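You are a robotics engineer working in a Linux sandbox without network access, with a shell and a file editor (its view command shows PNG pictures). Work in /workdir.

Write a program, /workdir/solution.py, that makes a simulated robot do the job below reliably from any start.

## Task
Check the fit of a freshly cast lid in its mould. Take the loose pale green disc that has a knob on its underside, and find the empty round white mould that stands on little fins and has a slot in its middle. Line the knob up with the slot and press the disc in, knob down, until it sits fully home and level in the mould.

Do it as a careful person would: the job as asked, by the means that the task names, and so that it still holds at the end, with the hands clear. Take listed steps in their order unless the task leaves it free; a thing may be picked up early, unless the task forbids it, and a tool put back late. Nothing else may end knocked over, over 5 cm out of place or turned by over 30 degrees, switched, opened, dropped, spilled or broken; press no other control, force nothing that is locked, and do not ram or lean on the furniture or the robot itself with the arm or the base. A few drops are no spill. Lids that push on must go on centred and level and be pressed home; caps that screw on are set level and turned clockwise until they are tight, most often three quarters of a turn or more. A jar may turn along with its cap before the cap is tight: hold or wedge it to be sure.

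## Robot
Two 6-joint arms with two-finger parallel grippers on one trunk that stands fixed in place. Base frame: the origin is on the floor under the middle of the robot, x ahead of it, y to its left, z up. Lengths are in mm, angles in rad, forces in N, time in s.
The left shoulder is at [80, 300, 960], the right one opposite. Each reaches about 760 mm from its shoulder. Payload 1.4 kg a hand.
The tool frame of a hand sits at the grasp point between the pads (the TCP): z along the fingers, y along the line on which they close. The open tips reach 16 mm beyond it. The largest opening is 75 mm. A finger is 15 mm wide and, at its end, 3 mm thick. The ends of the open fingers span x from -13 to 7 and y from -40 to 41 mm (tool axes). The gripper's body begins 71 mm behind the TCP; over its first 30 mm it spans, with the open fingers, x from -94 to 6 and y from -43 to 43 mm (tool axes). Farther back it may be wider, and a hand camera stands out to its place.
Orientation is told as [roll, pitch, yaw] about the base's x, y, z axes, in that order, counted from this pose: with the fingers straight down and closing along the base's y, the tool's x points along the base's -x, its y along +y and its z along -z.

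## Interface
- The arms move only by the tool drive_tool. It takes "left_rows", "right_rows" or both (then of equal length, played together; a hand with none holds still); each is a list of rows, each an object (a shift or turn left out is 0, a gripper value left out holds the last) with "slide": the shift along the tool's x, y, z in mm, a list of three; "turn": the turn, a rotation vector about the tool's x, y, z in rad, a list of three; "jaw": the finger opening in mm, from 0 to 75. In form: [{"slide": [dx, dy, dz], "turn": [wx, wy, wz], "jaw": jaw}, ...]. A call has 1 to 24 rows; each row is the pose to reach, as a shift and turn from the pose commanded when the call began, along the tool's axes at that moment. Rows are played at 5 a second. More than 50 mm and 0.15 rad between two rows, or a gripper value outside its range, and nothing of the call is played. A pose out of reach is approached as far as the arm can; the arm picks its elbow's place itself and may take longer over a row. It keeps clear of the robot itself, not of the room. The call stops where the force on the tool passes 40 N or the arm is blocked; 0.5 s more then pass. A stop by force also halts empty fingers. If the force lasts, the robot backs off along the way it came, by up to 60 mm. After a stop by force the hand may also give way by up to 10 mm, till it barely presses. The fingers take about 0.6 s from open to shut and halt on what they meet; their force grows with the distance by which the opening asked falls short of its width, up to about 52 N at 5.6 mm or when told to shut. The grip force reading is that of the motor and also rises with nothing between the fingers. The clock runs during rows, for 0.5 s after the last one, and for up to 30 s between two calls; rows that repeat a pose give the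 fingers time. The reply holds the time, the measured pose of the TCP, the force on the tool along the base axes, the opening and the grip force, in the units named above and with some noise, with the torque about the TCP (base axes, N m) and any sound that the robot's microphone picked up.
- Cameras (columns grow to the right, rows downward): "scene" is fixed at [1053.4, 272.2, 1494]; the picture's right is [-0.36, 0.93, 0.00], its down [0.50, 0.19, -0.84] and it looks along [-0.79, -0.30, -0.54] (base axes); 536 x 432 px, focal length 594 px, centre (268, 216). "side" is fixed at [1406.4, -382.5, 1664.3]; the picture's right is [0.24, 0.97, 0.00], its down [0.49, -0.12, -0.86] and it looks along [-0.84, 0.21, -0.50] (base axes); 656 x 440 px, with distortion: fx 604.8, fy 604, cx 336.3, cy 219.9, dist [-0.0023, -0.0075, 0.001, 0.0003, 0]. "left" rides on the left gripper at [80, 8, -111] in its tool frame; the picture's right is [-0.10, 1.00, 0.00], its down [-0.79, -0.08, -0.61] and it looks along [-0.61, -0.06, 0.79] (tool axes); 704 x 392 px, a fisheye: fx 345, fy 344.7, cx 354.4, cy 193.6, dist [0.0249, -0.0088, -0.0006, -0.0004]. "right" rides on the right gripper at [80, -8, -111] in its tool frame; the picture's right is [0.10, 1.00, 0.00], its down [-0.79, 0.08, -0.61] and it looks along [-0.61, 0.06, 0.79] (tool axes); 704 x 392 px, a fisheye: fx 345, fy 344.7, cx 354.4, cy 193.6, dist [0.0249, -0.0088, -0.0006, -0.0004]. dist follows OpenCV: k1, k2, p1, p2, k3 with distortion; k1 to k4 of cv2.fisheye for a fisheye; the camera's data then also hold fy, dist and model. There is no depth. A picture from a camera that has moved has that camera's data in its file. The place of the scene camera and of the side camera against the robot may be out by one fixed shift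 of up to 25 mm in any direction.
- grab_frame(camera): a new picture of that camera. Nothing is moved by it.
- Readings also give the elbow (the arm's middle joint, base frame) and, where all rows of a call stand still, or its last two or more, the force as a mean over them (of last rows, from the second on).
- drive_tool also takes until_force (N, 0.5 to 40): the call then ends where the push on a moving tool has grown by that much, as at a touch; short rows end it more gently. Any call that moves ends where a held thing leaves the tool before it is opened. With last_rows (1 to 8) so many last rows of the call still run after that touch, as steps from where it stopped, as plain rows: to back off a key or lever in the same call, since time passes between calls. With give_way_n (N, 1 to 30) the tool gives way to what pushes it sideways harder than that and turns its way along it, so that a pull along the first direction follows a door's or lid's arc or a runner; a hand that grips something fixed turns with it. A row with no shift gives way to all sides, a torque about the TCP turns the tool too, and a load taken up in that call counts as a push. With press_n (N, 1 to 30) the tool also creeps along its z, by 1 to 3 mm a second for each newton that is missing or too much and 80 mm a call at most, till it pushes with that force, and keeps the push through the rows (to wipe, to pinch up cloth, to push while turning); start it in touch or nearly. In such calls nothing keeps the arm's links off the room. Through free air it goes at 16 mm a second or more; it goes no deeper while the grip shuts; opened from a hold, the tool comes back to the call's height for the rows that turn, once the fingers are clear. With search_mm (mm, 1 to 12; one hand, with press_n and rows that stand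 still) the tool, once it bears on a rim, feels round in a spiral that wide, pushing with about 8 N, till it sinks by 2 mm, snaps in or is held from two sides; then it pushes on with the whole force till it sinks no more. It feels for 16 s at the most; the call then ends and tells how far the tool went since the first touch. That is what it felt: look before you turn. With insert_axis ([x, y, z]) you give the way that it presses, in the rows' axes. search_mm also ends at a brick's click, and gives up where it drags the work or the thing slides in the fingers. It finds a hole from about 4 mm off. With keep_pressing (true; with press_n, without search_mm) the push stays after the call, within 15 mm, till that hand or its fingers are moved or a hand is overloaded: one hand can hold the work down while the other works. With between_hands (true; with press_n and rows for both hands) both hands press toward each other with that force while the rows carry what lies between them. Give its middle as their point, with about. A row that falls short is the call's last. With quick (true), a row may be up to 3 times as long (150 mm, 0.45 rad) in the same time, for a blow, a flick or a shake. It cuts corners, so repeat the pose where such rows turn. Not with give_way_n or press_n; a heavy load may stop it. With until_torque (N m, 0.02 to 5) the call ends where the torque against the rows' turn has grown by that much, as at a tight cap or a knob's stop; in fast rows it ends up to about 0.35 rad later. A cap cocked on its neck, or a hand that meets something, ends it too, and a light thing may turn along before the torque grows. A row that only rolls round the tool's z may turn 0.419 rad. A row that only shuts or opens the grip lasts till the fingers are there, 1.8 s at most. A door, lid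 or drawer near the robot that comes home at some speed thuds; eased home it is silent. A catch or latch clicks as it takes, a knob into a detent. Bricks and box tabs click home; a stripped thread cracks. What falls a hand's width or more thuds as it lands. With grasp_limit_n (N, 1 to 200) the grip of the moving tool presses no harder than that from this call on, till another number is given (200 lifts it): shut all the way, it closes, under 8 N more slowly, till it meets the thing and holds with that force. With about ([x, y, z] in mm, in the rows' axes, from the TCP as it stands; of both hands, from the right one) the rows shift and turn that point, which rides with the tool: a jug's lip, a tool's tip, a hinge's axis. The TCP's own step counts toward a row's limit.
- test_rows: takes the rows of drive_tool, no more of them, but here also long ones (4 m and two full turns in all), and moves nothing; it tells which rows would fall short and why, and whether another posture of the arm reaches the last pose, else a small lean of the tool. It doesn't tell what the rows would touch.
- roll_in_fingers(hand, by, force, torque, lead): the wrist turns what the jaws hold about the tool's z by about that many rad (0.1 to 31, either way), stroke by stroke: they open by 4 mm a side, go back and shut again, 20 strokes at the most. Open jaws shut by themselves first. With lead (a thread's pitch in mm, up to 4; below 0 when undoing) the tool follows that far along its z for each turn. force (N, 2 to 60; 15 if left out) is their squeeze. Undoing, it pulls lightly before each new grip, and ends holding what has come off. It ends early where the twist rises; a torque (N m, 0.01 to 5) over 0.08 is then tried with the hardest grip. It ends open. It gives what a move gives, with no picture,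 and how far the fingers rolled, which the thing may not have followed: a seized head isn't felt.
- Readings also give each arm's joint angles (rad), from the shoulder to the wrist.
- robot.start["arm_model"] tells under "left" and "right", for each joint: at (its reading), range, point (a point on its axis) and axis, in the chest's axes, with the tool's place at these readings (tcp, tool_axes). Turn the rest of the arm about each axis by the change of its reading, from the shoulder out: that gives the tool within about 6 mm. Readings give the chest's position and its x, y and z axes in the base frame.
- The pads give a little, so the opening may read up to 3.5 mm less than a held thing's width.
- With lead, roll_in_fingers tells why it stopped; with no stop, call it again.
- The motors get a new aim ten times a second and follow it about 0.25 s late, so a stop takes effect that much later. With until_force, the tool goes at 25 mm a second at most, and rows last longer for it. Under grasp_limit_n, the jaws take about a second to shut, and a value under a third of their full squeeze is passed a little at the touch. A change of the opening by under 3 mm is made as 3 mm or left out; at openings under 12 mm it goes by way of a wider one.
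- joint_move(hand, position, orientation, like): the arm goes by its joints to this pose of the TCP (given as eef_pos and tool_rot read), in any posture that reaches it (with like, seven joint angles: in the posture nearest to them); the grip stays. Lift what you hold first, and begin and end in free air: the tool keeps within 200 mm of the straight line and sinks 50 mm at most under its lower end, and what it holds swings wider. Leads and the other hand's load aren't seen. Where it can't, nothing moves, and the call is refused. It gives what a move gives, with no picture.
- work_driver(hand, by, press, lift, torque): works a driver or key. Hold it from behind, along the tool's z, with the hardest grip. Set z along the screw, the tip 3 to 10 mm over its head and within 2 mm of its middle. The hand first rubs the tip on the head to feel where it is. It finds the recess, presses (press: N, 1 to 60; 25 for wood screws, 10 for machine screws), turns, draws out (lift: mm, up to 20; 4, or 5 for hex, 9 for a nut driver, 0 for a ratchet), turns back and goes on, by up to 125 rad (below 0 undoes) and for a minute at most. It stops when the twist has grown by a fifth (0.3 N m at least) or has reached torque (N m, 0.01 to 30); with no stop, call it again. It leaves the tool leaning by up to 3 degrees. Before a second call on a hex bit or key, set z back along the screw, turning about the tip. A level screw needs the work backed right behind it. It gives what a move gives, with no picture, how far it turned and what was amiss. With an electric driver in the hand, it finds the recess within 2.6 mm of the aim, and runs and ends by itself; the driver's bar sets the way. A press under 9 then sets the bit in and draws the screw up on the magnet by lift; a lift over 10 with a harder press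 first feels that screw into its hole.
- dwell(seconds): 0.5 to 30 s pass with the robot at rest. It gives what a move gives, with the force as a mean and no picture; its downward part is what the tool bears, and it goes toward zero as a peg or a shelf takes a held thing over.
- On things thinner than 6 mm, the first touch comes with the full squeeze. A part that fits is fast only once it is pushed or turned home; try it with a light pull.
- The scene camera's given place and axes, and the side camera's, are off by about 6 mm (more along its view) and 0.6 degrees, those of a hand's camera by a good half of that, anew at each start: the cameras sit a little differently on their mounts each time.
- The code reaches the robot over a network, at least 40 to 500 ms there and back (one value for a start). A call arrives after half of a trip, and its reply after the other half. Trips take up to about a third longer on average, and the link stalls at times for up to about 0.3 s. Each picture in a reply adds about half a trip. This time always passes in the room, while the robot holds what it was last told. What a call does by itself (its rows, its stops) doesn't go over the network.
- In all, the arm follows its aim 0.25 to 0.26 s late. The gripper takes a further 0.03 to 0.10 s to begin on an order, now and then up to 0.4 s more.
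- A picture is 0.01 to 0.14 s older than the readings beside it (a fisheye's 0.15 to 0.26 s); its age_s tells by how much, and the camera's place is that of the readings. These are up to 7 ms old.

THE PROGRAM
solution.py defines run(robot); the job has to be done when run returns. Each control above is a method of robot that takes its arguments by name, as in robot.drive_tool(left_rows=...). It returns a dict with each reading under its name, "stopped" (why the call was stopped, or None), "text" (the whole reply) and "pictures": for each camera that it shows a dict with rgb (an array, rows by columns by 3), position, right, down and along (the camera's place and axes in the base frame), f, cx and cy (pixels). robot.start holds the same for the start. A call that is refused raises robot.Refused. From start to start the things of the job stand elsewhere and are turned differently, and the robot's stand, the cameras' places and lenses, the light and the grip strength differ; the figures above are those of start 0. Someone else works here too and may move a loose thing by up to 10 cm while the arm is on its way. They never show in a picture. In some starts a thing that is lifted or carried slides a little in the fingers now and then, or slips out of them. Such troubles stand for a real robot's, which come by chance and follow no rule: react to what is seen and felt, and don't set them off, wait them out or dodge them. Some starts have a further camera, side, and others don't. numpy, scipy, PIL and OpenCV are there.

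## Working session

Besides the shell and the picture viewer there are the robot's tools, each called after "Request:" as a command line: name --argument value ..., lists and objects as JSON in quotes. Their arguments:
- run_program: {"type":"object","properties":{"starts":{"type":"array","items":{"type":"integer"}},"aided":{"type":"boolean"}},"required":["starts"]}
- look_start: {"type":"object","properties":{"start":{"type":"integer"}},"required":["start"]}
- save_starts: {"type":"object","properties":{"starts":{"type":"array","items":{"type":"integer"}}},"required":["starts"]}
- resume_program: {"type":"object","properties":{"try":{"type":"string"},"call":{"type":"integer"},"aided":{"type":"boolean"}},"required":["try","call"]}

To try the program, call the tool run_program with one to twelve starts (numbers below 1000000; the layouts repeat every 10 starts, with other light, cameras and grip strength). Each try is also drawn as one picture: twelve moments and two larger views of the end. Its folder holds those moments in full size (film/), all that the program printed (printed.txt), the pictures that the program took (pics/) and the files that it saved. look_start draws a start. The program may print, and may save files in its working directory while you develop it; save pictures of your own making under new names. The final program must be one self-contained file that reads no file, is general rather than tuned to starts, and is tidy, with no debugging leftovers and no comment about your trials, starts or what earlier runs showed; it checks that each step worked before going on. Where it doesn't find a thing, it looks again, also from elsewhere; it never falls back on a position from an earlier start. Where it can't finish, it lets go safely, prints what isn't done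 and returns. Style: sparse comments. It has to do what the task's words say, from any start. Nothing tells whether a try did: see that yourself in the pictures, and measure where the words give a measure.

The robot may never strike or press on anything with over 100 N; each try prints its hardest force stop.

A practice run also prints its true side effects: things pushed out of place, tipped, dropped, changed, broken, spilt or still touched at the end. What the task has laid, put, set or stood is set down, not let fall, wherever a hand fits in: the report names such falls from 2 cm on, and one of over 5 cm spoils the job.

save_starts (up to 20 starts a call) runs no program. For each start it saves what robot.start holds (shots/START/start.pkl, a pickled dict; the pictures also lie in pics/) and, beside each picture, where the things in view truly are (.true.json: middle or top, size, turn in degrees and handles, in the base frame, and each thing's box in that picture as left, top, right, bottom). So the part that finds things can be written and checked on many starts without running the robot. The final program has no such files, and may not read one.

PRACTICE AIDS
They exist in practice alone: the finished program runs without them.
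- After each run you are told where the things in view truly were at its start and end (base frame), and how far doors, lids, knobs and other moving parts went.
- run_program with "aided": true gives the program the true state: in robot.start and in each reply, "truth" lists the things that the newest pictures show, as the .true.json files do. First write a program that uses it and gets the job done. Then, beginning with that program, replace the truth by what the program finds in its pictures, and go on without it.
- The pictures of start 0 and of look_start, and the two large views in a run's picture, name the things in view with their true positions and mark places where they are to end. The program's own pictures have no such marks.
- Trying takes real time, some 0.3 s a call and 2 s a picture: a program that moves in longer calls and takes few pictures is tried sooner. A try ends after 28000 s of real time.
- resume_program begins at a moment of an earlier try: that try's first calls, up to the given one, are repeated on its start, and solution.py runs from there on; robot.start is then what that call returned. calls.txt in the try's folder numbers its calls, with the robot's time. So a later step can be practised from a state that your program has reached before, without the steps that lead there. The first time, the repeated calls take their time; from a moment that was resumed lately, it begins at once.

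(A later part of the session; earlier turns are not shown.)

```bash
cd /workdir && cat src/d_sight.py
```

```text
SPINS = np.arange(60) * math.pi / 60
GRIP = np.array([1.5, 0, 9.5])
KNOB_TIP = -Z * (DISC_T + KNOB_DEEP)
FACE = np.vstack([RING[::4] * 12, RING[::2] * 27])
# Ways for the disc to rest, as tilt and height of its top's middle above the bench.
UPRIGHT = (0.0, -KNOB_TIP[2])
TIPPED_OVER = (TIPPED, DISC_R * math.sin(TIPPED) + DISC_T * math.cos(TIPPED))
IN_MOULD = [(deg(tilt), MOULD_H + height) for tilt, height in ((0, 0), (4.5, 2), (0, 10), (12, 7))]
ON_MOULD = [(deg(tilt), MOULD_H + height) for tilt, height in ((0, 21.5), (14, 9), (26, 19), (35, 19))]


def resting(x, y, side, tilt, z):
    return pose([x, y, z], rot(tilt * np.cross(Z, heading(side))))


def best_fit(view, model, guesses, reach, prior, keep=4, anchor=None):
    slid = sorted((view.slide(model, T, reach) for T in guesses), key=lambda s: -s[0])[:keep]
    starts = [view.slide(model, T, 8)[1] for _, T in slid] + ([] if anchor is None else [anchor])
    return max((view.refine(model, T, prior, guess=anchor) for T in starts), key=lambda fit: fit.mass)


def best_turn(view, model, fit, angles, prior):
    fits = [view.refine(model, fit.T @ turn(Z * a), prior, (2, 1.3, 0.9, 0.6)) for a in angles]
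    return max(fits + [fit], key=lambda f: f.mass)


def knob_votes(view, T):
    """Evidence for each of SPINS as the knob's direction in the plate's frame T."""
    prior = stiffness(1.5, [0.02, 0.02, 1e-4])
    return np.array([view.evidence(knob_model, view.refine(disc_model, T @ turn(Z * a), prior, (1.2, 0.7)).T) for a in SPINS])


def peak(votes):
    i = int(votes.argmax())
    left, mid, right = votes.take([i - 1, i, i + 1], mode="wrap")
    return SPINS[i] + SPINS[1] * 0.5 * (left - right) / min(left - 2 * mid + right, -1e-6)


def pale_green(view, T):
    """Whether the plate at T has the casting's colour. An overexposed picture has little colour left to tell."""
    green, rgb = view.sample(view.green, apply(T, FACE)), view.sample(view.rgb, apply(T, FACE))
    return len(green) > 20 and (0.045 if np.median(rgb[:, 1]) < 250 else -0.01) < np.median(green) < 0.25


def evenly_lit(view, T):
    light = view.sample(view.light, apply(T, np.vstack([FACE, RING[::3] * 20, RING[::3] * 31])))
    return np.percentile(light, 8) > 0.69 * np.percentile(light, 92)


def dark_slot(view, T):
    slot = view.sample(view.light, apply(T, segment([-11, 0, -RECESS_D], [11, 0, -RECESS_D], 12)[0]))
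    floor = view.sample(view.light, apply(T, RING * 22 - Z * RECESS_D))
    return len(slot) > 5 and len(floor) > 30 and np.median(slot) < 0.87 * np.percentile(floor, 20)


class Scene:
    """Where the mould and the disc are."""

    def __init__(self, robot):
        self.robot, self.estimate, self.random = robot, Estimate(), np.random.default_rng(0)
        self.arms = [Arm(robot, side, self.estimate) for side in ("left", "right")]
        self.upright, self.votes, self.held = True, np.zeros(len(SPINS)), None

    def bench(self):
        return self.estimate.x[Estimate.BENCH]

    def mould(self, x=None):
        x = self.estimate.x if x is None else x
        px, py, yaw = x[Estimate.MOULD]
        return pose([px, py, x[Estimate.BENCH] + MOULD_H], rot(Z * yaw))

    def plate(self, x=None):
        x = self.estimate.x if x is None else x
        return raised(resting(*x[Estimate.DISC]), x[Estimate.BENCH])

    def disc(self):
        return self.plate() @ turn(Z * peak(self.votes))

    def knob_known(self):
        return self.votes.max() - np.roll(self.votes, -self.votes.argmax())[5:-4].max() > 5

    def to_mould(self, p):
        return norm(p[:2] - self.mould()[:2, 3])

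    def within_reach(self, p):
        return p[0] > 280 and min(arm.distance(p) for arm in self.arms) < 830

    def fixed_views(self):
        names = [name for name in ("scene", "side") if name in self.robot.start["pictures"]]
        return [View(self.robot.grab_frame(camera=name)["pictures"][name]) for name in names]

    def guess_mould(self, M, spread):
        self.estimate.reset(Estimate.MOULD, [*M[:2, 3], math.atan2(M[1, 0], M[0, 0])], [spread, spread, spread / 150])

    def guess_disc(self, D, spread):
        """On the bare bench the disc can only stand upright or lie tipped; at the mould it can rest in many ways."""
        free = self.to_mould(D[:3, 3]) < 85
        self.upright = slope(D) < TIPPED / 2 and not free
        rest = (slope(D), D[2, 3] - self.bench()) if free else UPRIGHT if self.upright else TIPPED_OVER
        self.estimate.reset(Estimate.DISC, [*D[:2, 3], low_side(D), *rest], [spread, spread, 0.2, 0.06 * free, 0.4 * spread * free])
        self.votes = np.zeros(len(SPINS))

    def search_mould(self, view, camera):
        """Scores and poses of what fits the mould around a dark slot."""
        around = cv2.morphologyEx(view.light, cv2.MORPH_CLOSE, np.ones((15, 15)))
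        view.solids, found = {}, []
        for p in view.patches((view.light < 0.85 * around) & (around > 0.7), camera, self.bench() + MOULD_H, 8, 45):
            if self.within_reach(p):
                guesses = [inv(camera) @ pose(p, rot(Z * a)) for a in SPINS[::6]]
                fit = best_fit(view, mould_model, guesses, 10, stiffness(8, [0.03, 0.03, 0.2]), 2)
                if fit.score > 0.4 and dark_slot(view, fit.T):
                    found.append((fit.score, camera @ fit.T))
        return found

    def search_disc(self, view, camera, near, radius):
        """Scores and poses of what fits the disc at the pale green patches and isn't set in another mould."""
        view.solids, found = {in_mould: inv(camera) @ self.mould()}, []
        eye, prior = camera[:3, 3], stiffness(8, 0.02 + 0.05 * view.fisheye)

        def under(p, height):
            return eye + (p - eye) * (self.bench() + height - eye[2]) / (p[2] - eye[2])

        def guesses(p, rests, sides=12, lower=0):
            return [inv(camera) @ resting(*under(p, height - lower)[:2], side, tilt, self.bench() + height) @ turn(Z * (side + math.pi / 2))
                    for tilt, height in rests for side in np.arange(sides if tilt else 1) * 2 * math.pi / sides]

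        for p in view.patches((view.green > 0.04) & (view.green < 0.25) & (view.light > 0.35), camera, self.bench() + UPRIGHT[1], 30, 130):
            if not self.within_reach(p) or norm(p[:2] - near[:2]) > radius:
                continue
            if min(self.to_mould(p), self.to_mould(under(p, MOULD_H + 15))) < 80:
                clean = view.without_mould(view.solids[in_mould])
                fits = [best_fit(clean, disc_model if rest[0] else plate_model, guesses(p, [rest], 24) + guesses(p, [rest], 24, 10),
                                 24, stiffness(6, 0.04), 6) for rest in [UPRIGHT, TIPPED_OVER] + ON_MOULD]
            else:
                fits = [best_fit(view, plate_model, guesses(p, [UPRIGHT, TIPPED_OVER]), 14 + 16 * view.fisheye, prior, 5)]
                level = best_fit(view, plate_model, guesses(p, [UPRIGHT]), 14, prior)
                if view.refine(surround_model, level.T, stiffness(1.5, 0.02), (2, 1.3, 0.9, 0.6)).score > 0.48:
                    continue
            for fit in fits:
                D = camera @ fit.T
                note('patch', p, 'score', fit.score, 'tilt', math.degrees(slope(D)), 'z', D[2, 3], pale_green(view, fit.T), T=fit.T, model='plate_model')
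                if fit.score > (0.38 if len(fits) == 1 else 0.28) and pale_green(view, fit.T):
                    found.append((fit.score - 0.1 * slope(D) - norm(p[:2] - near[:2]) / 4000, D))
        return found

    def best_in_all(self, views, near):
        """At the mould one picture can mislead; the disc's pose that fits all of them best."""
        found = [D for view, camera in views for _, D in self.search_disc(view, camera, near, 120)]
        views = [(view.without_mould(inv(camera) @ self.mould()), inv(camera)) for view, camera in views]

        def support(D):
            fits = [view.refine(plate_model, C @ D, stiffness(2, 0.03), (5, 3, 2, 1.3, 0.9, 0.6)) for view, C in views]
            return sum(fit.score * fit.seen * pale_green(view, fit.T) for fit, (view, _) in zip(fits, views))

        best = max(found, key=support, default=None)
        note('support', None if best is None else (support(best), best[:3, 3], math.degrees(slope(best))), truths())
        return best if best is not None and support(best) > 0.25 * len(views) else None

    def track(self, arm, view, where, model, least=0.35):
        """Look for a thing where it is expected and learn from what is seen. Returns its fit, or None."""
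        def seen(x):
            return inv(arm.camera(x)) @ where(x)

        G, spread = self.estimate.predict(seen)
        if G[2, 3] < 30:
            return None
        spread = spread + inv(stiffness(0.5, 0.007))
        pixels = math.sqrt(np.trace(spread[:3, :3])) * view.f[0] / norm(G[:3, 3])
        samples = self.random.multivariate_normal(np.zeros(6), spread, int(min(60, 2 * pixels)))
        guesses = [G] + [G @ twist(s) for s in samples]
        fit = best_fit(view, model, guesses, 10 + 2.5 * pixels, inv(4 * spread), 4 if pixels > 6 else 1, G)
        if model is mould_model:
            steps = min(15, 1 + int(math.sqrt(spread[5, 5]) / deg(1.2)))
            fit = best_turn(view, model, fit, deg(3 if steps < 15 else 6) * np.arange(-steps, steps + 1), stiffness(5, 0.04))
        noise = inv(fit.info + stiffness(100, 1)) + inv(stiffness(0.15, [0.006, 0.006, 0.006 if model is mould_model else 10]))
        miss = diff(G, fit.T)
        odd = miss @ inv(spread + noise) @ miss
        note(model.__name__, 'score', fit.score, 'seen', fit.seen, 'px', pixels, 'odd', odd, miss * [1, 1, 1, 57, 57, 57], T=fit.T, model=model.__name__)
        if fit.score < least + 0.07 * (pixels > 8) or fit.seen < 0.3 or odd > 40:
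            return None
        if model is plate_model and not pale_green(view, fit.T):
            note('not green')
            return None
        self.estimate.update(seen, fit.T, noise)
        return fit

    def see_mould(self, arm, view):
        view.solids = {}
        if self.held is not None:
            view.solids = {in_disc: inv(arm.mount) @ self.held}
        elif self.to_mould(self.plate()[:3, 3]) < 75:
            view.solids = {in_disc: inv(arm.camera()) @ self.disc()}
            return self.track(arm, view, self.mould, mould_model, 0.23)
        return self.track(arm, view, self.mould, mould_model)

    def see_disc(self, arm, view):
        view.solids = {in_mould: inv(arm.camera()) @ self.mould()}
        if self.to_mould(self.plate()[:3, 3]) < 50:
            view = view.without_mould(view.solids[in_mould])
        fit = self.track(arm, view, self.plate, plate_model, 0.35 if self.upright else 0.3)
        if fit:
            G = inv(arm.camera()) @ self.plate()
            self.votes += knob_votes(view, fit.T @ turn(-Z * diff(G, fit.T)[5]))
            note('spin', math.degrees(math.atan2(*self.disc()[1::-1, 0])) % 180, self.votes.max(), self.knob_known())
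        return fit

    def see_held(self, arm, view):
        """Fit the disc between the fingers, trying farther afield if it has slid."""
        view.solids = {in_mould: inv(arm.camera()) @ self.mould()}
        G = inv(arm.mount) @ self.held
        for spread, tries, enough in ((0.3, 2, 0.52), (1, 12, 0.45), (2.5, 40, 0.38)):
            slides = self.random.normal(size=(tries, 6)) * [2, 0.5, 2, 0.04, 0.08, 0.04] * spread
            starts = [G] + [inv(arm.mount) @ pose(GRIP) @ twist(s) @ pose(-GRIP) @ self.held for s in slides]
            prior = stiffness(4 * spread, np.array([0.08, 0.08, 0.04]) * spread)
            fit = max((view.refine(disc_model, T, prior, (5, 3, 2, 1.3, 0.9, 0.6), G) for T in starts), key=lambda f: f.mass)
            note('held', spread, fit.score, fit.seen, diff(G, fit.T) * [1, 1, 1, 57, 57, 57], T=fit.T, model='disc_model')
            if fit.score > enough:
                self.held = arm.mount @ fit.T
                return fit
        return None

    def see_seated(self, arm, view):
        """The pose, in the mould's frame, of a disc that lies in it; None if none is seen there."""
        self.guess_disc(raised(self.mould(), 2), 2)
        mould = self.see_mould(arm, view)
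        if not mould:
            return None
        view.solids, prior = {in_mould: mould.T}, stiffness([1.2, 1.2, 3], 0.08)
        guesses = [mould.T @ resting(0, 0, side, tilt, height - MOULD_H)
                   for tilt, height in IN_MOULD for side in (2 * SPINS[::6] if tilt else [0])]
        fit = max((view.refine(plate_model, T, prior) for T in guesses), key=lambda f: f.mass)
        D = inv(mould.T) @ fit.T
        # Distance is the least sure part of the fit; the recess fixes it.
        ray = unit(D[:3, 3] - inv(mould.T)[:3, 3])
        D[:3, 3] -= ray * np.clip(D[:2, 3] @ ray[:2] / (ray[:2] @ ray[:2]), -4, 4)
        note('seated', fit.score, fit.seen, D[:3, 3], math.degrees(slope(D)), math.degrees(low_side(self.mould() @ D)), T=fit.T, model='plate_model')
        least = 0.3 if D[2, 3] < 3.5 and slope(D) < deg(6.5) else 0.45
        if fit.score < least or slope(D) > deg(14) or not pale_green(view, fit.T) or not evenly_lit(view, fit.T):
            return None
        self.guess_disc(self.mould() @ D, 2)
        return D
```

```bash
cd /workdir && head -c 29000 src/e_job.py
```

```text
SQUEEZE, PINCH, HOVER, CAMERA_R, EASY_REACH = 62.0, 32.0, 27.0, 18.0, 625.0
TURNS, TILTS = np.radians(np.arange(0, 360, 5)), np.radians(np.arange(-6, 59, 4))
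# Tool poses in the disc's frame that grip it across its rim, by turn and tilt.
GRASPS = np.array([[pose(-Z * DISC_T / 2, leaning(a, t)) @ pose(-GRIP) for t in TILTS] for a in TURNS])


def hand_points(jaw):
    """Balls that stand for the hand, as rows of middle and radius."""
    edges = np.vstack([FINGER[1:], segment(FINGER[3], FINGER[4], 4)[0], segment(FINGER[4], FINGER[5], 3)[0]])
    half = np.vstack([edges + Y * jaw / 2, [[8, 43, -71], [-94, 43, -71], [11, 72, -60], [8, 0, -71]]])
    camera = [[80, 0, -111, CAMERA_R], [50, 0, -115, 12]]
    return np.vstack([np.pad(np.vstack([half, half * [1, -1, 1]]), ((0, 0), (0, 1))), camera])


class Job(Scene):
    def __init__(self, robot):
        super().__init__(robot)
        self.arm, self.mould_sure, self.pressed = self.arms[0], False, False
        self.last_seen, self.mould_place, self.home, self.spots, self.front = None, None, None, [], math.inf

    # Moving about

    def clearance(self, T, jaw=OPEN, loads=False):
        """The least gap between the hand and the bench or mould; with loads, the disc counts too."""
        balls, things = hand_points(jaw), [(self.mould(), MOULD_R, 0)]
        if loads and self.held is not None:
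            balls = np.vstack([balls, np.pad(apply(self.held, np.vstack([RING[::10] * DISC_R - Z * DISC_T, KNOB_TIP])), ((0, 0), (0, 1)))])
        elif loads and self.last_seen is not None:
            things.append((self.plate(), DISC_R, DISC_R * math.sin(slope(self.plate()))))
        P = balls[:, :3] @ np.swapaxes(T[..., :3, :3], -1, -2) + T[..., None, :3, 3]
        gap = P[..., 2] - self.bench()
        for M, radius, top in things:
            gap = np.minimum(gap, np.maximum(norm(P[..., :2] - M[:2, 3], axis=-1) - radius, P[..., 2] - M[2, 3] - top))
        return (gap - balls[:, 3]).min(-1)

    def travel(self, arm, goal, jaw=None):
        """Go to the goal in joint space, raising the shoulder where the way isn't clear. A load is carried low."""
        end, up = arm.joints(goal), -0.004 * SHOULDER
        path = np.linspace(arm.q, end, 2 + int(abs(end - arm.q).max() / 0.04))

        def lift(q):
            for k in range(0 if self.held is None else -20, 80):
                if self.clearance(arm.pose_at(q + k * up), arm.jaw, True) > (16 if self.held is None or k < 0 else 9):
                    break
            return k

        lifts = [lift(q) for q in path]
        lifts = [max(lifts[max(i - 2, 0):i + 3]) for i in range(len(path))]
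        arm.follow([q + k * up for q, k in zip(path, lifts)] + [end], 30, jaw)

    def park(self, arm):
        if not arm.parked:
            goal = pose(arm.base + [210, 0, 75], leaning(0, deg(15)))
            self.travel(arm, goal) if arm.tool()[0, 3] > goal[0, 3] + 120 else arm.go(goal, 25)
            arm.parked = True

    def use(self, arm):
        if arm is not self.arm:
            self.park(self.arm)
        self.arm = arm
        return arm

    def nearest(self, p):
        return min(self.arms, key=lambda arm: arm.distance(p))

    def survey(self, arm, p, far, elevation, aside=0.0):
        """Take a picture of p from about that distance, elevation and side."""
        poses, costs = [], []
        for more in range(0, 400, 25):
            for higher in range(-18, 40, 6):
                for share in (1, 0.5, 0):
                    a, e = arm.azimuth(p) + aside * share, deg(max(12, elevation + higher))
                    eye = p + (far + more) * (Z * math.sin(e) - heading(a) * math.cos(e))
                    poses.append(pose(eye, leaning(a, deg(69) - e)) @ pose(-arm.mount[:3, 3]))
                    costs.append(more / 40 + abs(higher) / 7 + abs(aside) * (1 - share) * 4)
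        poses = np.array(poses)
        fine = (arm.room(poses) > 8) & (self.clearance(poses, OPEN, True) > 14)
        if not fine.any():
            raise Setback("no place to look from")
        self.travel(arm, poses[np.where(fine, costs, np.inf).argmin()], OPEN if self.held is None else None)
        return arm.view()

    def all_views(self, widely):
        """Pictures of the bench with their cameras' poses: the fixed ones, or a sweep of both hands."""
        if not widely:
            for arm in self.arms:
                self.park(arm)
            yield from ((view, view.given) for view in self.fixed_views())
            return
        for arm in self.arms:
            for azimuth in (0.4, -0.1, -0.6):
                p = arm.base * [1, 1, 0] + 560 * heading(azimuth * np.sign(arm.base[1])) + Z * self.bench()
                yield self.survey(self.use(arm), p, 380, 38), arm.camera()

    # Finding things

    def check_mould(self, arm):
        for far, elevation, aside in ((260, 36, 0), (210, 28, 0.4), (260, 36, -0.4)):
            view = self.survey(arm, self.mould()[:3, 3], far, elevation, aside)
            if not self.see_mould(arm, view):
                found = self.search_mould(view, arm.camera())
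                if not found:
                    continue
                self.guess_mould(max(found, key=lambda f: f[0])[1], 15)
                if not self.see_mould(arm, view):
                    continue
            return True
        return False

    def find_mould(self):
        if self.mould_place is not None and self.check_mould(self.arm):
            return
        for widely in (False, True):
            found = [f for view, camera in self.all_views(widely) for f in self.search_mould(view, camera)]
            for _, M in sorted(found, key=lambda f: -f[0])[:3]:
                self.guess_mould(M, 20)
                if self.check_mould(self.use(self.nearest(M[:3, 3]))):
                    return
        raise Setback("the mould isn't to be seen")

    def check_disc_at_mould(self, arm, near):
        views = []
        for far, elevation, aside in ((220, 44, 0), (200, 20, 0.5), (200, 20, -0.5), (190, 28, 0)):
            view = self.survey(arm, near, far, elevation, aside)
            self.see_mould(arm, view)
            views.append((view, arm.camera()))
        D = self.best_in_all(views, near)
        if D is not None:
            self.guess_disc(D, 3)
            self.see_disc(arm, view)
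            for aside in (0.5, -0.5):
                view = self.survey(arm, D[:3, 3], 190, 15, aside)
                self.see_mould(arm, view)
                self.see_disc(arm, view)
        return D is not None

    def check_disc(self, arm):
        """Look at the disc from several sides, till its place and the knob's direction are known."""
        hits = misses = 0
        for far, elevation, aside in [(280, 36, 0), (200, 17, 0.5), (200, 17, -0.5), (200, 22, 0), (230, 15, 0.9), (230, 15, -0.9)]:
            near = self.plate()[:3, 3]
            view = self.survey(arm, near, far, elevation, aside)
            self.see_mould(arm, view)
            if not (hits and self.see_disc(arm, view)):
                if hits:
                    view = self.survey(arm, near, 320, 40)
                found, hits = self.search_disc(view, arm.camera(), near, 170), 0
                if found:
                    self.guess_disc(max(found, key=lambda f: f[0])[1], 12)
                if self.to_mould(self.plate()[:3, 3]) < 70:
                    return self.check_disc_at_mould(arm, self.plate()[:3, 3])
                if not (found and self.see_disc(arm, view)):
                    misses += 1
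                    if misses > 1:
                        return False
                    continue
            hits += 1
            if hits > 2 and (self.knob_known() or not self.upright):
                break
        return hits > 1

    def find_disc(self):
        if self.last_seen is None or not self.check_disc(self.use(self.nearest(self.last_seen))):
            near = self.mould()[:3, 3] if self.last_seen is None else self.last_seen
            if not any(self.try_sightings(widely, near) for widely in (False, True)):
                raise Setback("the disc isn't to be seen")
        self.last_seen = self.plate()[:3, 3]

    def try_sightings(self, widely, near):
        found = [f for view, camera in self.all_views(widely) for f in self.search_disc(view, camera, near, 700)]
        for _, D in sorted(found, key=lambda f: -f[0])[:3]:
            self.guess_disc(D, 20)
            if self.check_disc(self.use(self.nearest(D[:3, 3]))):
                return True
        return False

    def find_spots(self):
        """Bare places on the bench where the disc can be stood: level with the nearer of the two things, or nearer."""
        disc, views = self.plate()[:3, 3], [(view, view.given) for view in self.fixed_views()]
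        self.front = min(self.front, disc[0], self.mould()[0, 3])
        view = self.survey(self.arm, np.array([self.front, 0, self.bench()]), 340, 45)
        self.see_mould(self.arm, view)
        view.solids = {}
        views.append((view, self.arm.camera()))

        def bare(p):
            P = p + np.vstack([RING[::6] * r for r in (15, 35, 55)])
            P = P[norm((P - disc)[:, :2], axis=1) > 80]
            shades = [view.sample(view.light, apply(inv(camera), P)) for view, camera in views]
            return not len(P) or any(len(s) > 0.8 * len(P) and s.min() > 0.7 and np.ptp(s) < 0.2 for s in shades)

        self.spots = [disc]
        for y in range(-320, 321, 40):
            for x in np.arange(self.front, min(self.front - 1, 490), -45):
                if not bare(np.array([x, y, self.bench()])):
                    break
                self.spots.append(np.array([x, y, self.bench()]))
        note('spots', ' '.join('%d,%d' % (p[0], p[1]) for p in self.spots))

    # Choosing grasps. A margin below zero rules a pose out.

    def margin(self, arm, T):
        return np.minimum(arm.room(T) - 3, 4 * (self.clearance(T) - 1))

    def pick_margin(self, arm, T):
        margins = [self.margin(arm, T), self.margin(arm, backed(T, 25)), self.margin(arm, backed(T, 55)), arm.room(raised(T, 10)) - 3]
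        return np.minimum(np.min(margins, 0), 15)

    def insert_margin(self, arm, G, flip):
        T = self.mould() @ turn(Z * flip) @ G
        tilt = np.degrees(np.arccos(-G[..., 2, 2])) * np.sign(-G[..., 2, 0])
        q, room = arm.solve(raised(T, 34))
        margin = np.minimum(np.minimum(room, arm.room(raised(T, 9))) - 5, 4 * (self.clearance(raised(T, 17)) - 3))
        margin = np.minimum(np.minimum(margin, 2 * (tilt - 31)), 20)
        return np.where(margin > 0, margin * (1 - 0.015 * abs(tilt - 43) - 0.15 * abs(q[..., 4])), margin)

    def insert_margins(self, arm, G):
        return np.maximum(self.insert_margin(arm, G, 0), self.insert_margin(arm, G, math.pi))

    def stands(self):
        """Places to stand the disc on, and for each turn and place how well a new grasp leads into the mould."""
        places = [p for p in self.spots if self.to_mould(p) > 115 and not self.in_the_way(p)]
        S = np.array([pose([p[0], p[1], self.bench() + UPRIGHT[1]]) for p in places])
        if not places:
            raise Setback("no place to stand the disc")
        margins = {arm: self.pick_margin(arm, S[:, None, None] @ GRASPS) for arm in self.arms}
        worth = []
        for arm in self.arms:
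            onward = self.insert_margins(arm, GRASPS) - 2 * (arm is not self.arm)
            worth.append([np.where(m > 0, onward + 0.5 * m, m - 500).max((1, 2))
                          for m in (np.roll(margins[arm], -k, 1) for k in range(len(TURNS)))])
        return S, margins, np.max(worth, 0)

    def choose_grasp(self):
        """The arm and grasp that lead into the mould best, at once or by way of standing the disc up anew."""
        _, margins, worth = self.stands()
        options = []
        for arm in self.arms:
            here = self.pick_margin(arm, self.disc() @ GRASPS)
            direct = self.insert_margins(arm, GRASPS) if self.knob_known() else -1
            stand = np.max([np.where(m > 0, np.minimum(worth[k], 20)[:, None, None] + 0.3 * m, -1e4).max(0)
                            for k in range(len(TURNS)) for m in [np.roll(margins[arm], -k, 1)]], 0)
            upright = 0.1 * np.degrees(abs(TILTS - deg(42)))
            value = np.where(direct > 3, 30 + direct, stand - upright) + 0.8 * here - 3 * (arm is not self.arm)
            value = np.where(here > 0, value, -1e5)
            i = np.unravel_index(value.argmax(), value.shape)
            note('option', arm.side, value[i], 'here', here[i], 'direct', np.broadcast_to(direct, value.shape)[i], 'stand', stand[i], np.degrees([TURNS[i[0]], TILTS[i[1]]]))
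            options.append((value[i], arm, GRASPS[i]))
        value, arm, G = max(options, key=lambda option: option[0])
        return (arm, G) if value > -5e3 else (None, None)

    # The steps

    def too_far(self):
        return self.nearest(self.mould()[:3, 3]).distance(self.mould()[:3, 3]) > EASY_REACH + 25

    def in_the_way(self, p):
        """Whether a disc at p would be hit when the mould is drawn nearer."""
        M = self.mould()[:3, 3]
        lane = M - np.outer(np.arange(0, 240, 20), heading(self.nearest(M).azimuth(M)))
        return self.too_far() and norm((lane - p)[:, :2], axis=1).min() < 115

    def draw_mould(self):
        """Pinch the mould's wall and slide it to where a hand can work over it."""
        arm = self.use(self.nearest(self.mould()[:3, 3]))
        if not self.check_mould(arm):
            raise Setback("the mould isn't to be seen")
        M, azimuth, options = self.mould(), arm.azimuth(self.mould()[:3, 3]), []
        for side in (1, -1):
            for skew in (0.05, 0.12, 0.2, 0.3):
                p = M[:3, 3] + heading(azimuth + side * (math.pi / 2 + 0.2 + skew)) * (RECESS_R + MOULD_R) / 2 - 4 * Z
                for tilt in range(40, 66):
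                    T = pose(p, leaning(azimuth + side * 0.2, deg(tilt))) @ pose(-FINGERTIP)
                    options.append((min(arm.room(raised(T, 14)), 7) - 20 * skew - 0.5 * tilt, inv(M) @ T))
        G = max(options, key=lambda option: option[0])[1]
        self.travel(arm, backed(raised(M @ G, 18), 20), PINCH)
        for height in (12, 4, 0, 0, 0):
            if not self.see_mould(arm, arm.view()):
                arm.lift(25)
                raise Setback("the mould has moved")
            miss = apply(self.mould() @ G, FINGERTIP) - apply(arm.tool(), FINGERTIP)
            note('pinching', height, miss)
            if not height and miss[2] > -1.2 and norm(miss) < 4:
                break
            arm.go(raised(self.mould() @ G, height), 4, free=height > 0)
        if self.home is None:
            self.home = self.mould()
        self.mould_sure = False
        arm.fingers(9.5)
        self.guess_mould(self.mould(), 8)
        self.see_mould(arm, arm.view())
        note('pinch', arm.jaw, diff(self.mould() @ G, arm.tool()), truths())
        if arm.jaw > 10:
            before, M = arm.tool(), self.mould()
            twisted = (diff(M, self.home)[5] + math.pi / 4) % (math.pi / 2) - math.pi / 4
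            goal = pose(heading(azimuth) * (EASY_REACH - arm.distance(M[:3, 3])) + Z / 2) @ M @ turn(Z * twisted)
            arm.go(goal @ inv(M) @ before, 5, free=False)
            self.guess_mould(arm.tool() @ inv(before) @ M, 8)
            note('drawn', truths())
        arm.fingers(PINCH)
        arm.lift(25)

    def astray(self):
        return self.home is not None and self.to_mould(self.home[:3, 3]) > 24

    def return_mould(self, arm):
        """Push the mould back to where it stood, with a finger to either side of its middle."""
        way = (self.home - self.mould())[:3, 3] * [1, 1, 0]
        azimuth, gap = math.atan2(way[1], way[0]), 50
        p = self.home[:3, 3] - unit(way) * (math.sqrt(MOULD_R ** 2 - gap ** 2 / 4) + 4) - 7 * Z
        poses = np.array([pose(p, leaning(azimuth, deg(tilt))) @ pose(-FINGER[1] * [1, 0, 1]) for tilt in range(42, 58, 2)])
        T = poses[np.argmax(np.minimum(arm.room(poses), 6))]
        self.travel(arm, pose(-way - 22 * unit(way)) @ T, gap)
        self.see_mould(arm, arm.view())
        arm.go(pose((self.mould() - self.home)[:3, 3] - 6 * unit(way)) @ T, 5)
        arm.go(T, 5, free=False)
        self.guess_mould(pose(way - 4 * unit(way)) @ self.mould(), 8)
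        arm.go(pose(-25 * unit(way)) @ arm.tool(), 8)
        note('returned', truths())

    def touch_pose(self, arm, p, above):
        """The steepest pose that has the fingertips at p and leaves room to come down on it."""
        poses = np.array([pose(p, leaning(arm.azimuth(p), deg(tilt))) @ pose(-FINGERTIP) for tilt in range(24, 64, 2)])
        return poses[np.argmax(np.minimum(arm.room(raised(poses, above)), 12))]

    def right_disc(self):
        """Rock a disc that lies tipped on the mould up onto its knob, by its high side."""
        D = self.plate()
        arm, low = self.use(self.nearest(D[:3, 3])), heading(low_side(D))
        arc = [apply(D, KNOB_TIP) + rot(np.cross(Z, low) * a) @ (-22 * low - KNOB_TIP) for a in np.linspace(slope(D), deg(2), 6)]
        T = pose(-arc[-1]) @ self.touch_pose(arm, arc[-1], 36)
        self.travel(arm, pose(arc[0] + 22 * Z) @ T, 0)
        self.see_mould(arm, arm.view())
        shift = self.plate()[:3, 3] - D[:3, 3]
        arm.follow([arm.joints(pose(p + shift) @ T) for p in [arc[0] + 5 * Z] + arc], 2.5, free=False)
        arm.lift(35, 4)
        note('righted', truths())

    def rake_disc(self):
        """Pull a disc that can't be gripped where it lies nearer, by its near edge."""
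        D = self.plate()
        arm = self.use(self.nearest(D[:3, 3]))
        toward = -heading(arm.azimuth(D[:3, 3]))
        top = D[:3, 3] + 24 * unit(toward - D[:3, 2] * (toward @ D[:3, 2]))
        p = np.append(top[:2], self.bench() + 9 + MOULD_H * (self.to_mould(top) < MOULD_R))
        high = top[2] - p[2] + 14
        T = self.touch_pose(arm, p, high)
        self.travel(arm, raised(T, high), 0)
        arm.go(T, 4, free=False)
        pull = np.linspace(0, 50, 12)
        arm.push([pose(toward * s) @ T for s in pull], [toward - 2 * Z] * len(pull))
        arm.lift(55)
        note('raked', truths())

    def pick(self, arm, G):
        self.travel(arm, backed(self.disc() @ G, 55), OPEN)
        G = inv(self.plate()) @ self.disc() @ G
        for back in (20, 0, 0, 0, None):
            if not self.see_disc(arm, arm.view()):
                arm.go(backed(arm.tool(), 45))
                raise Setback("the disc has moved")
            goal = self.plate() @ G
            miss = abs(diff(goal, arm.tool())[:3])
            note('approach', back, diff(goal, arm.tool()) * [1, 1, 1, 57, 57, 57], truths())
            if back is None or (miss < [2.0, 1.6, 2.5]).all():
                break
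            if miss[2] < 2.5:
                arm.trim(arm.tool()[:3, 3], goal[:3, 3] - arm.tool()[:3, 3])
            else:
                arm.go(backed(goal, back), 8 if miss[2] > 8 else 4)
        held = inv(arm.tool()) @ self.disc()
        arm.fingers(SQUEEZE)
        if not 65 < arm.jaw < 71:
            self.let_go(arm)
            raise Setback("the fingers didn't close on the disc's rim")
        self.held, self.pressed = held, False
        arm.lift(10 if self.upright else 14)
        self.watch(arm)

    def watch(self, arm, needed=True):
        """Fix the held disc and the mould in one picture; tell whether the mould was seen."""
        view = arm.view()
        self.last_seen = (arm.tool() @ self.held)[:3, 3]
        if arm.jaw < SQUEEZE + 1.5:
            raise Setback("the disc has slipped out")
        if not self.see_held(arm, view) and needed:
            self.votes[:] = 0
            raise Setback("the disc has shifted in the fingers")
        return self.see_mould(arm, view)

    def let_go(self, arm):
        arm.fingers(OPEN)
        if self.held is not None:
            D = arm.tool() @ self.held
            self.guess_disc(D, 4)
            self.last_seen, self.held = D[:3, 3], None
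        arm.go(raised(backed(arm.tool(), 45), 4), free=False)

    def stand(self, arm):
        """Stand the disc on its knob, turned so that a better grasp can be had."""
        S, _, worth = self.stands()
        D = S @ np.array([turn(Z * a) for a in TURNS])[:, None]
        margin = self.pick_margin(arm, D @ inv(self.held))
        way = norm(S[:, :2, 3] - self.last_seen[:2], axis=1)
        value = np.where(margin > 0, worth + 0.5 * margin - way / 100, margin - 1e4)
        D = D[np.unravel_index(value.argmax(), value.shape)]
        note('stand', value.max(), D[:3, 3], math.degrees(math.atan2(D[1, 0], D[0, 0])))
        self.travel(arm, raised(D, 12) @ inv(self.held))
        for height in (4, -0.5):
            self.watch(arm, False)
            arm.go(raised(D, height) @ inv(self.held), 3, free=height > 0)
        self.watch(arm, False)
        self.let_go(arm)
        note('stood', truths())

    def insert(self, arm):
        """Bring the knob over the slot by sight, lower it in and let the disc down into the recess."""
        flip = max((0, math.pi), key=lambda a: self.insert_margin(arm, inv(self.held), a))

        def slot():
            return self.mould() @ turn(Z * flip)

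        def over(height):
            return raised(slot(), height) @ inv(self.held)

        def look():
            if not self.watch(arm):
                self.mould_sure = False
                raise Setback("the mould has moved")
            D = inv(slot()) @ arm.tool() @ self.held
            note('REL tip', apply(D, KNOB_TIP), np.degrees(diff(np.eye(4), D)[3:]), truths())
            return D

        def centre(D, point, across, bounds, heights, free):
            for _ in range(8):
                miss = np.array([0, across]) - apply(D, point)[:2]
                if not heights[0] < D[2, 3] < heights[1]:
                    arm.lift(np.mean(heights) - D[2, 3], 3, free)
                elif (abs(miss) > bounds).any():
                    arm.trim(apply(slot() @ D, point), slot()[:2, :2] @ miss, free)
                else:
                    break
                D = look()
            return D

        back = heading(low_side(over(0))) * 45
        self.travel(arm, pose(-back) @ over(36))
        look()
        arm.go(over(35), 8)
        look()
        for across in (0, 0, 0.7, -0.7, 0, 1.3, -1.3):
            arm.go(over(HOVER + 1), 4)
            D = look()
            if norm(diff(np.eye(4), D)[3:]) > deg(2):
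                arm.go(over(HOVER + 1), 4)
                D = look()
            D = centre(D, KNOB_TIP, across, [1.0, 0.35], (HOVER - 4, HOVER + 5), True)
            arm.lift(14 - D[2, 3], 3)
            D = look()
            if apply(D, KNOB_TIP)[2] < -RECESS_D - 2.4:
                break
            arm.lift(HOVER + 2 - D[2, 3], 4)
            look()
        else:
            raise Setback("the knob didn't find the slot")
        lowest = max(5, -apply(inv(self.held), hand_points(arm.jaw)[:-2, :3])[:, 2].min())
        D = centre(D, 0 * Z, 0, [0.6, 1.2], (lowest - 2, lowest + 4), False)
        if D[2, 3] > 17:
            raise Setback("the knob is stuck in the slot")
        self.let_go(arm)
        note('released', truths())

    def inspect(self, arm):
        for elevation, aside in ((26, 0), (32, 0.4), (32, -0.4)):
            D = self.see_seated(arm, self.survey(arm, self.mould()[:3, 3], 195, elevation, aside))
            if D is not None:
                return D
        return None

    def press(self, arm, D):
        """Press on the disc with the shut fingers; if it sits cocked, rub it towards its low side too."""
        way = heading(low_side(self.mould() @ D)) * (slope(D) > deg(1.5))
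        p = apply(self.mould(), D[:3, 3]) - 10 * way + Z * 10 * math.sin(slope(D))
        T = self.touch_pose(arm, p, 22)
        self.travel(arm, raised(T, 20), 0)
        self.see_seated(arm, arm.view())
        arm.go(raised(T, 1), 4, free=False)
        rub = [0, 0, 0, 0.3, 0.6, 1, 1, 1, 0, 0, 0, 0, 0]
        down = [1, 2, 3, 3, 3, 3, 3, 3, 5, 6, 6, 3, 0]
        arm.push([pose(3 * r * way - Z * r * norm(way)) @ T for r in rub[:8]], [2.5 * r * way - f * Z for r, f in zip(rub, down[:8])])
        note('rubbed', apply(arm.tool(), FINGERTIP) - p, arm.reply[arm.side + '_wrist_force'], truths())
        T = arm.tool()
        arm.push([T] * 5, [-f * Z for f in down[8:]])
        note('pressed', apply(arm.tool(), FINGERTIP) - p, truths())
        arm.lift(25)
        self.pressed = True

    def seat(self):
        """Press the disc home. Tells whether it is home; False if it isn't down in the mould at all."""
        near = self.home is None and self.arm.distance(self.mould()[:3, 3]) < 680
        arm = self.arm if near else self.use(self.nearest(self.mould()[:3, 3]))
        slack = 1
        for _ in range(8):
            D = self.inspect(arm)
            note('INSPECT', truths())
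            if D is None or D[2, 3] > 12:
                return False
            if not (self.pressed and D[2, 3] < 1.1 * slack and slope(D) < deg(1.8) * slack):
                self.press(arm, D)
            elif self.astray():
                self.return_mould(arm)
                slack = 2
            else:
                return True
        raise Setback("the disc doesn't go fully home")

    def step(self):
        """Take the job one step further from wherever it stands; tell whether it is done."""
        if self.held is not None:
            if self.mould_sure and self.knob_known() and self.insert_margins(self.arm, inv(self.held)) > -2:
                self.insert(self.arm)
            else:
                self.stand(self.arm)
            return False
        if self.last_seen is not None and self.to_mould(self.last_seen) < 45 and self.seat():
            return True
        if not self.mould_sure:
            self.find_mould()
            self.mould_sure, self.mould_place = True, self.mould()[:3, 3]
        self.find_disc()
        if self.to_mould(self.last_seen) < 8 and self.last_seen[2] < self.mould()[2, 3] + 8:
            return False
        if self.too_far() and not self.in_the_way(self.last_seen):
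            self.draw_mould()
            return False
        if not self.spots:
            self.find_spots()
        arm, G = self.choose_grasp()
        if arm is None:
            self.right_disc() if self.to_mould(self.last_seen) < MOULD_R else self.rake_disc()
            return False
        if arm is not self.arm:
            if not self.check_disc(self.use(arm)):
                raise Setback("the disc has moved")
            arm, G = self.choose_grasp()
        if arm is self.arm:
            self.pick(arm, G)
        return False

    def recover(self):
        arm = self.arm
        self.guess_mould(self.mould(), 4)
        if self.held is not None and arm.jaw < SQUEEZE + 1.5:
            arm.lift(30)
            self.let_go(arm)
        elif self.held is not None:
            arm.lift(15)

    def finish(self):
        """Leave nothing in the hand, and the hands clear."""
        for _ in range(3):
            try:
                if self.held is not None:
                    self.stand(self.arm)
                self.park(self.arm)
                return
            except (Setback, self.robot.Refused) as setback:
                print("Setback:", setback)


def run(robot):
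    job, done, setbacks = Job(robot), False, 0
    for _ in range(30):
        try:
            if setbacks:
                job.recover()
            done, setbacks = job.step(), 0
        except (Setback, robot.Refused) as setback:
            setbacks += 1
            print("Setback:", setback)
            note('SETBACK', str(setback), truths())
        if done or setbacks > 4:
            break
    job.finish()
    print("The disc sits home and level in the mould." if done else "Not done: the disc isn't seated in the mould.")
```

```bash
cd /workdir && tail -c +29001 src/e_job.py
```

```text
(no output)
```

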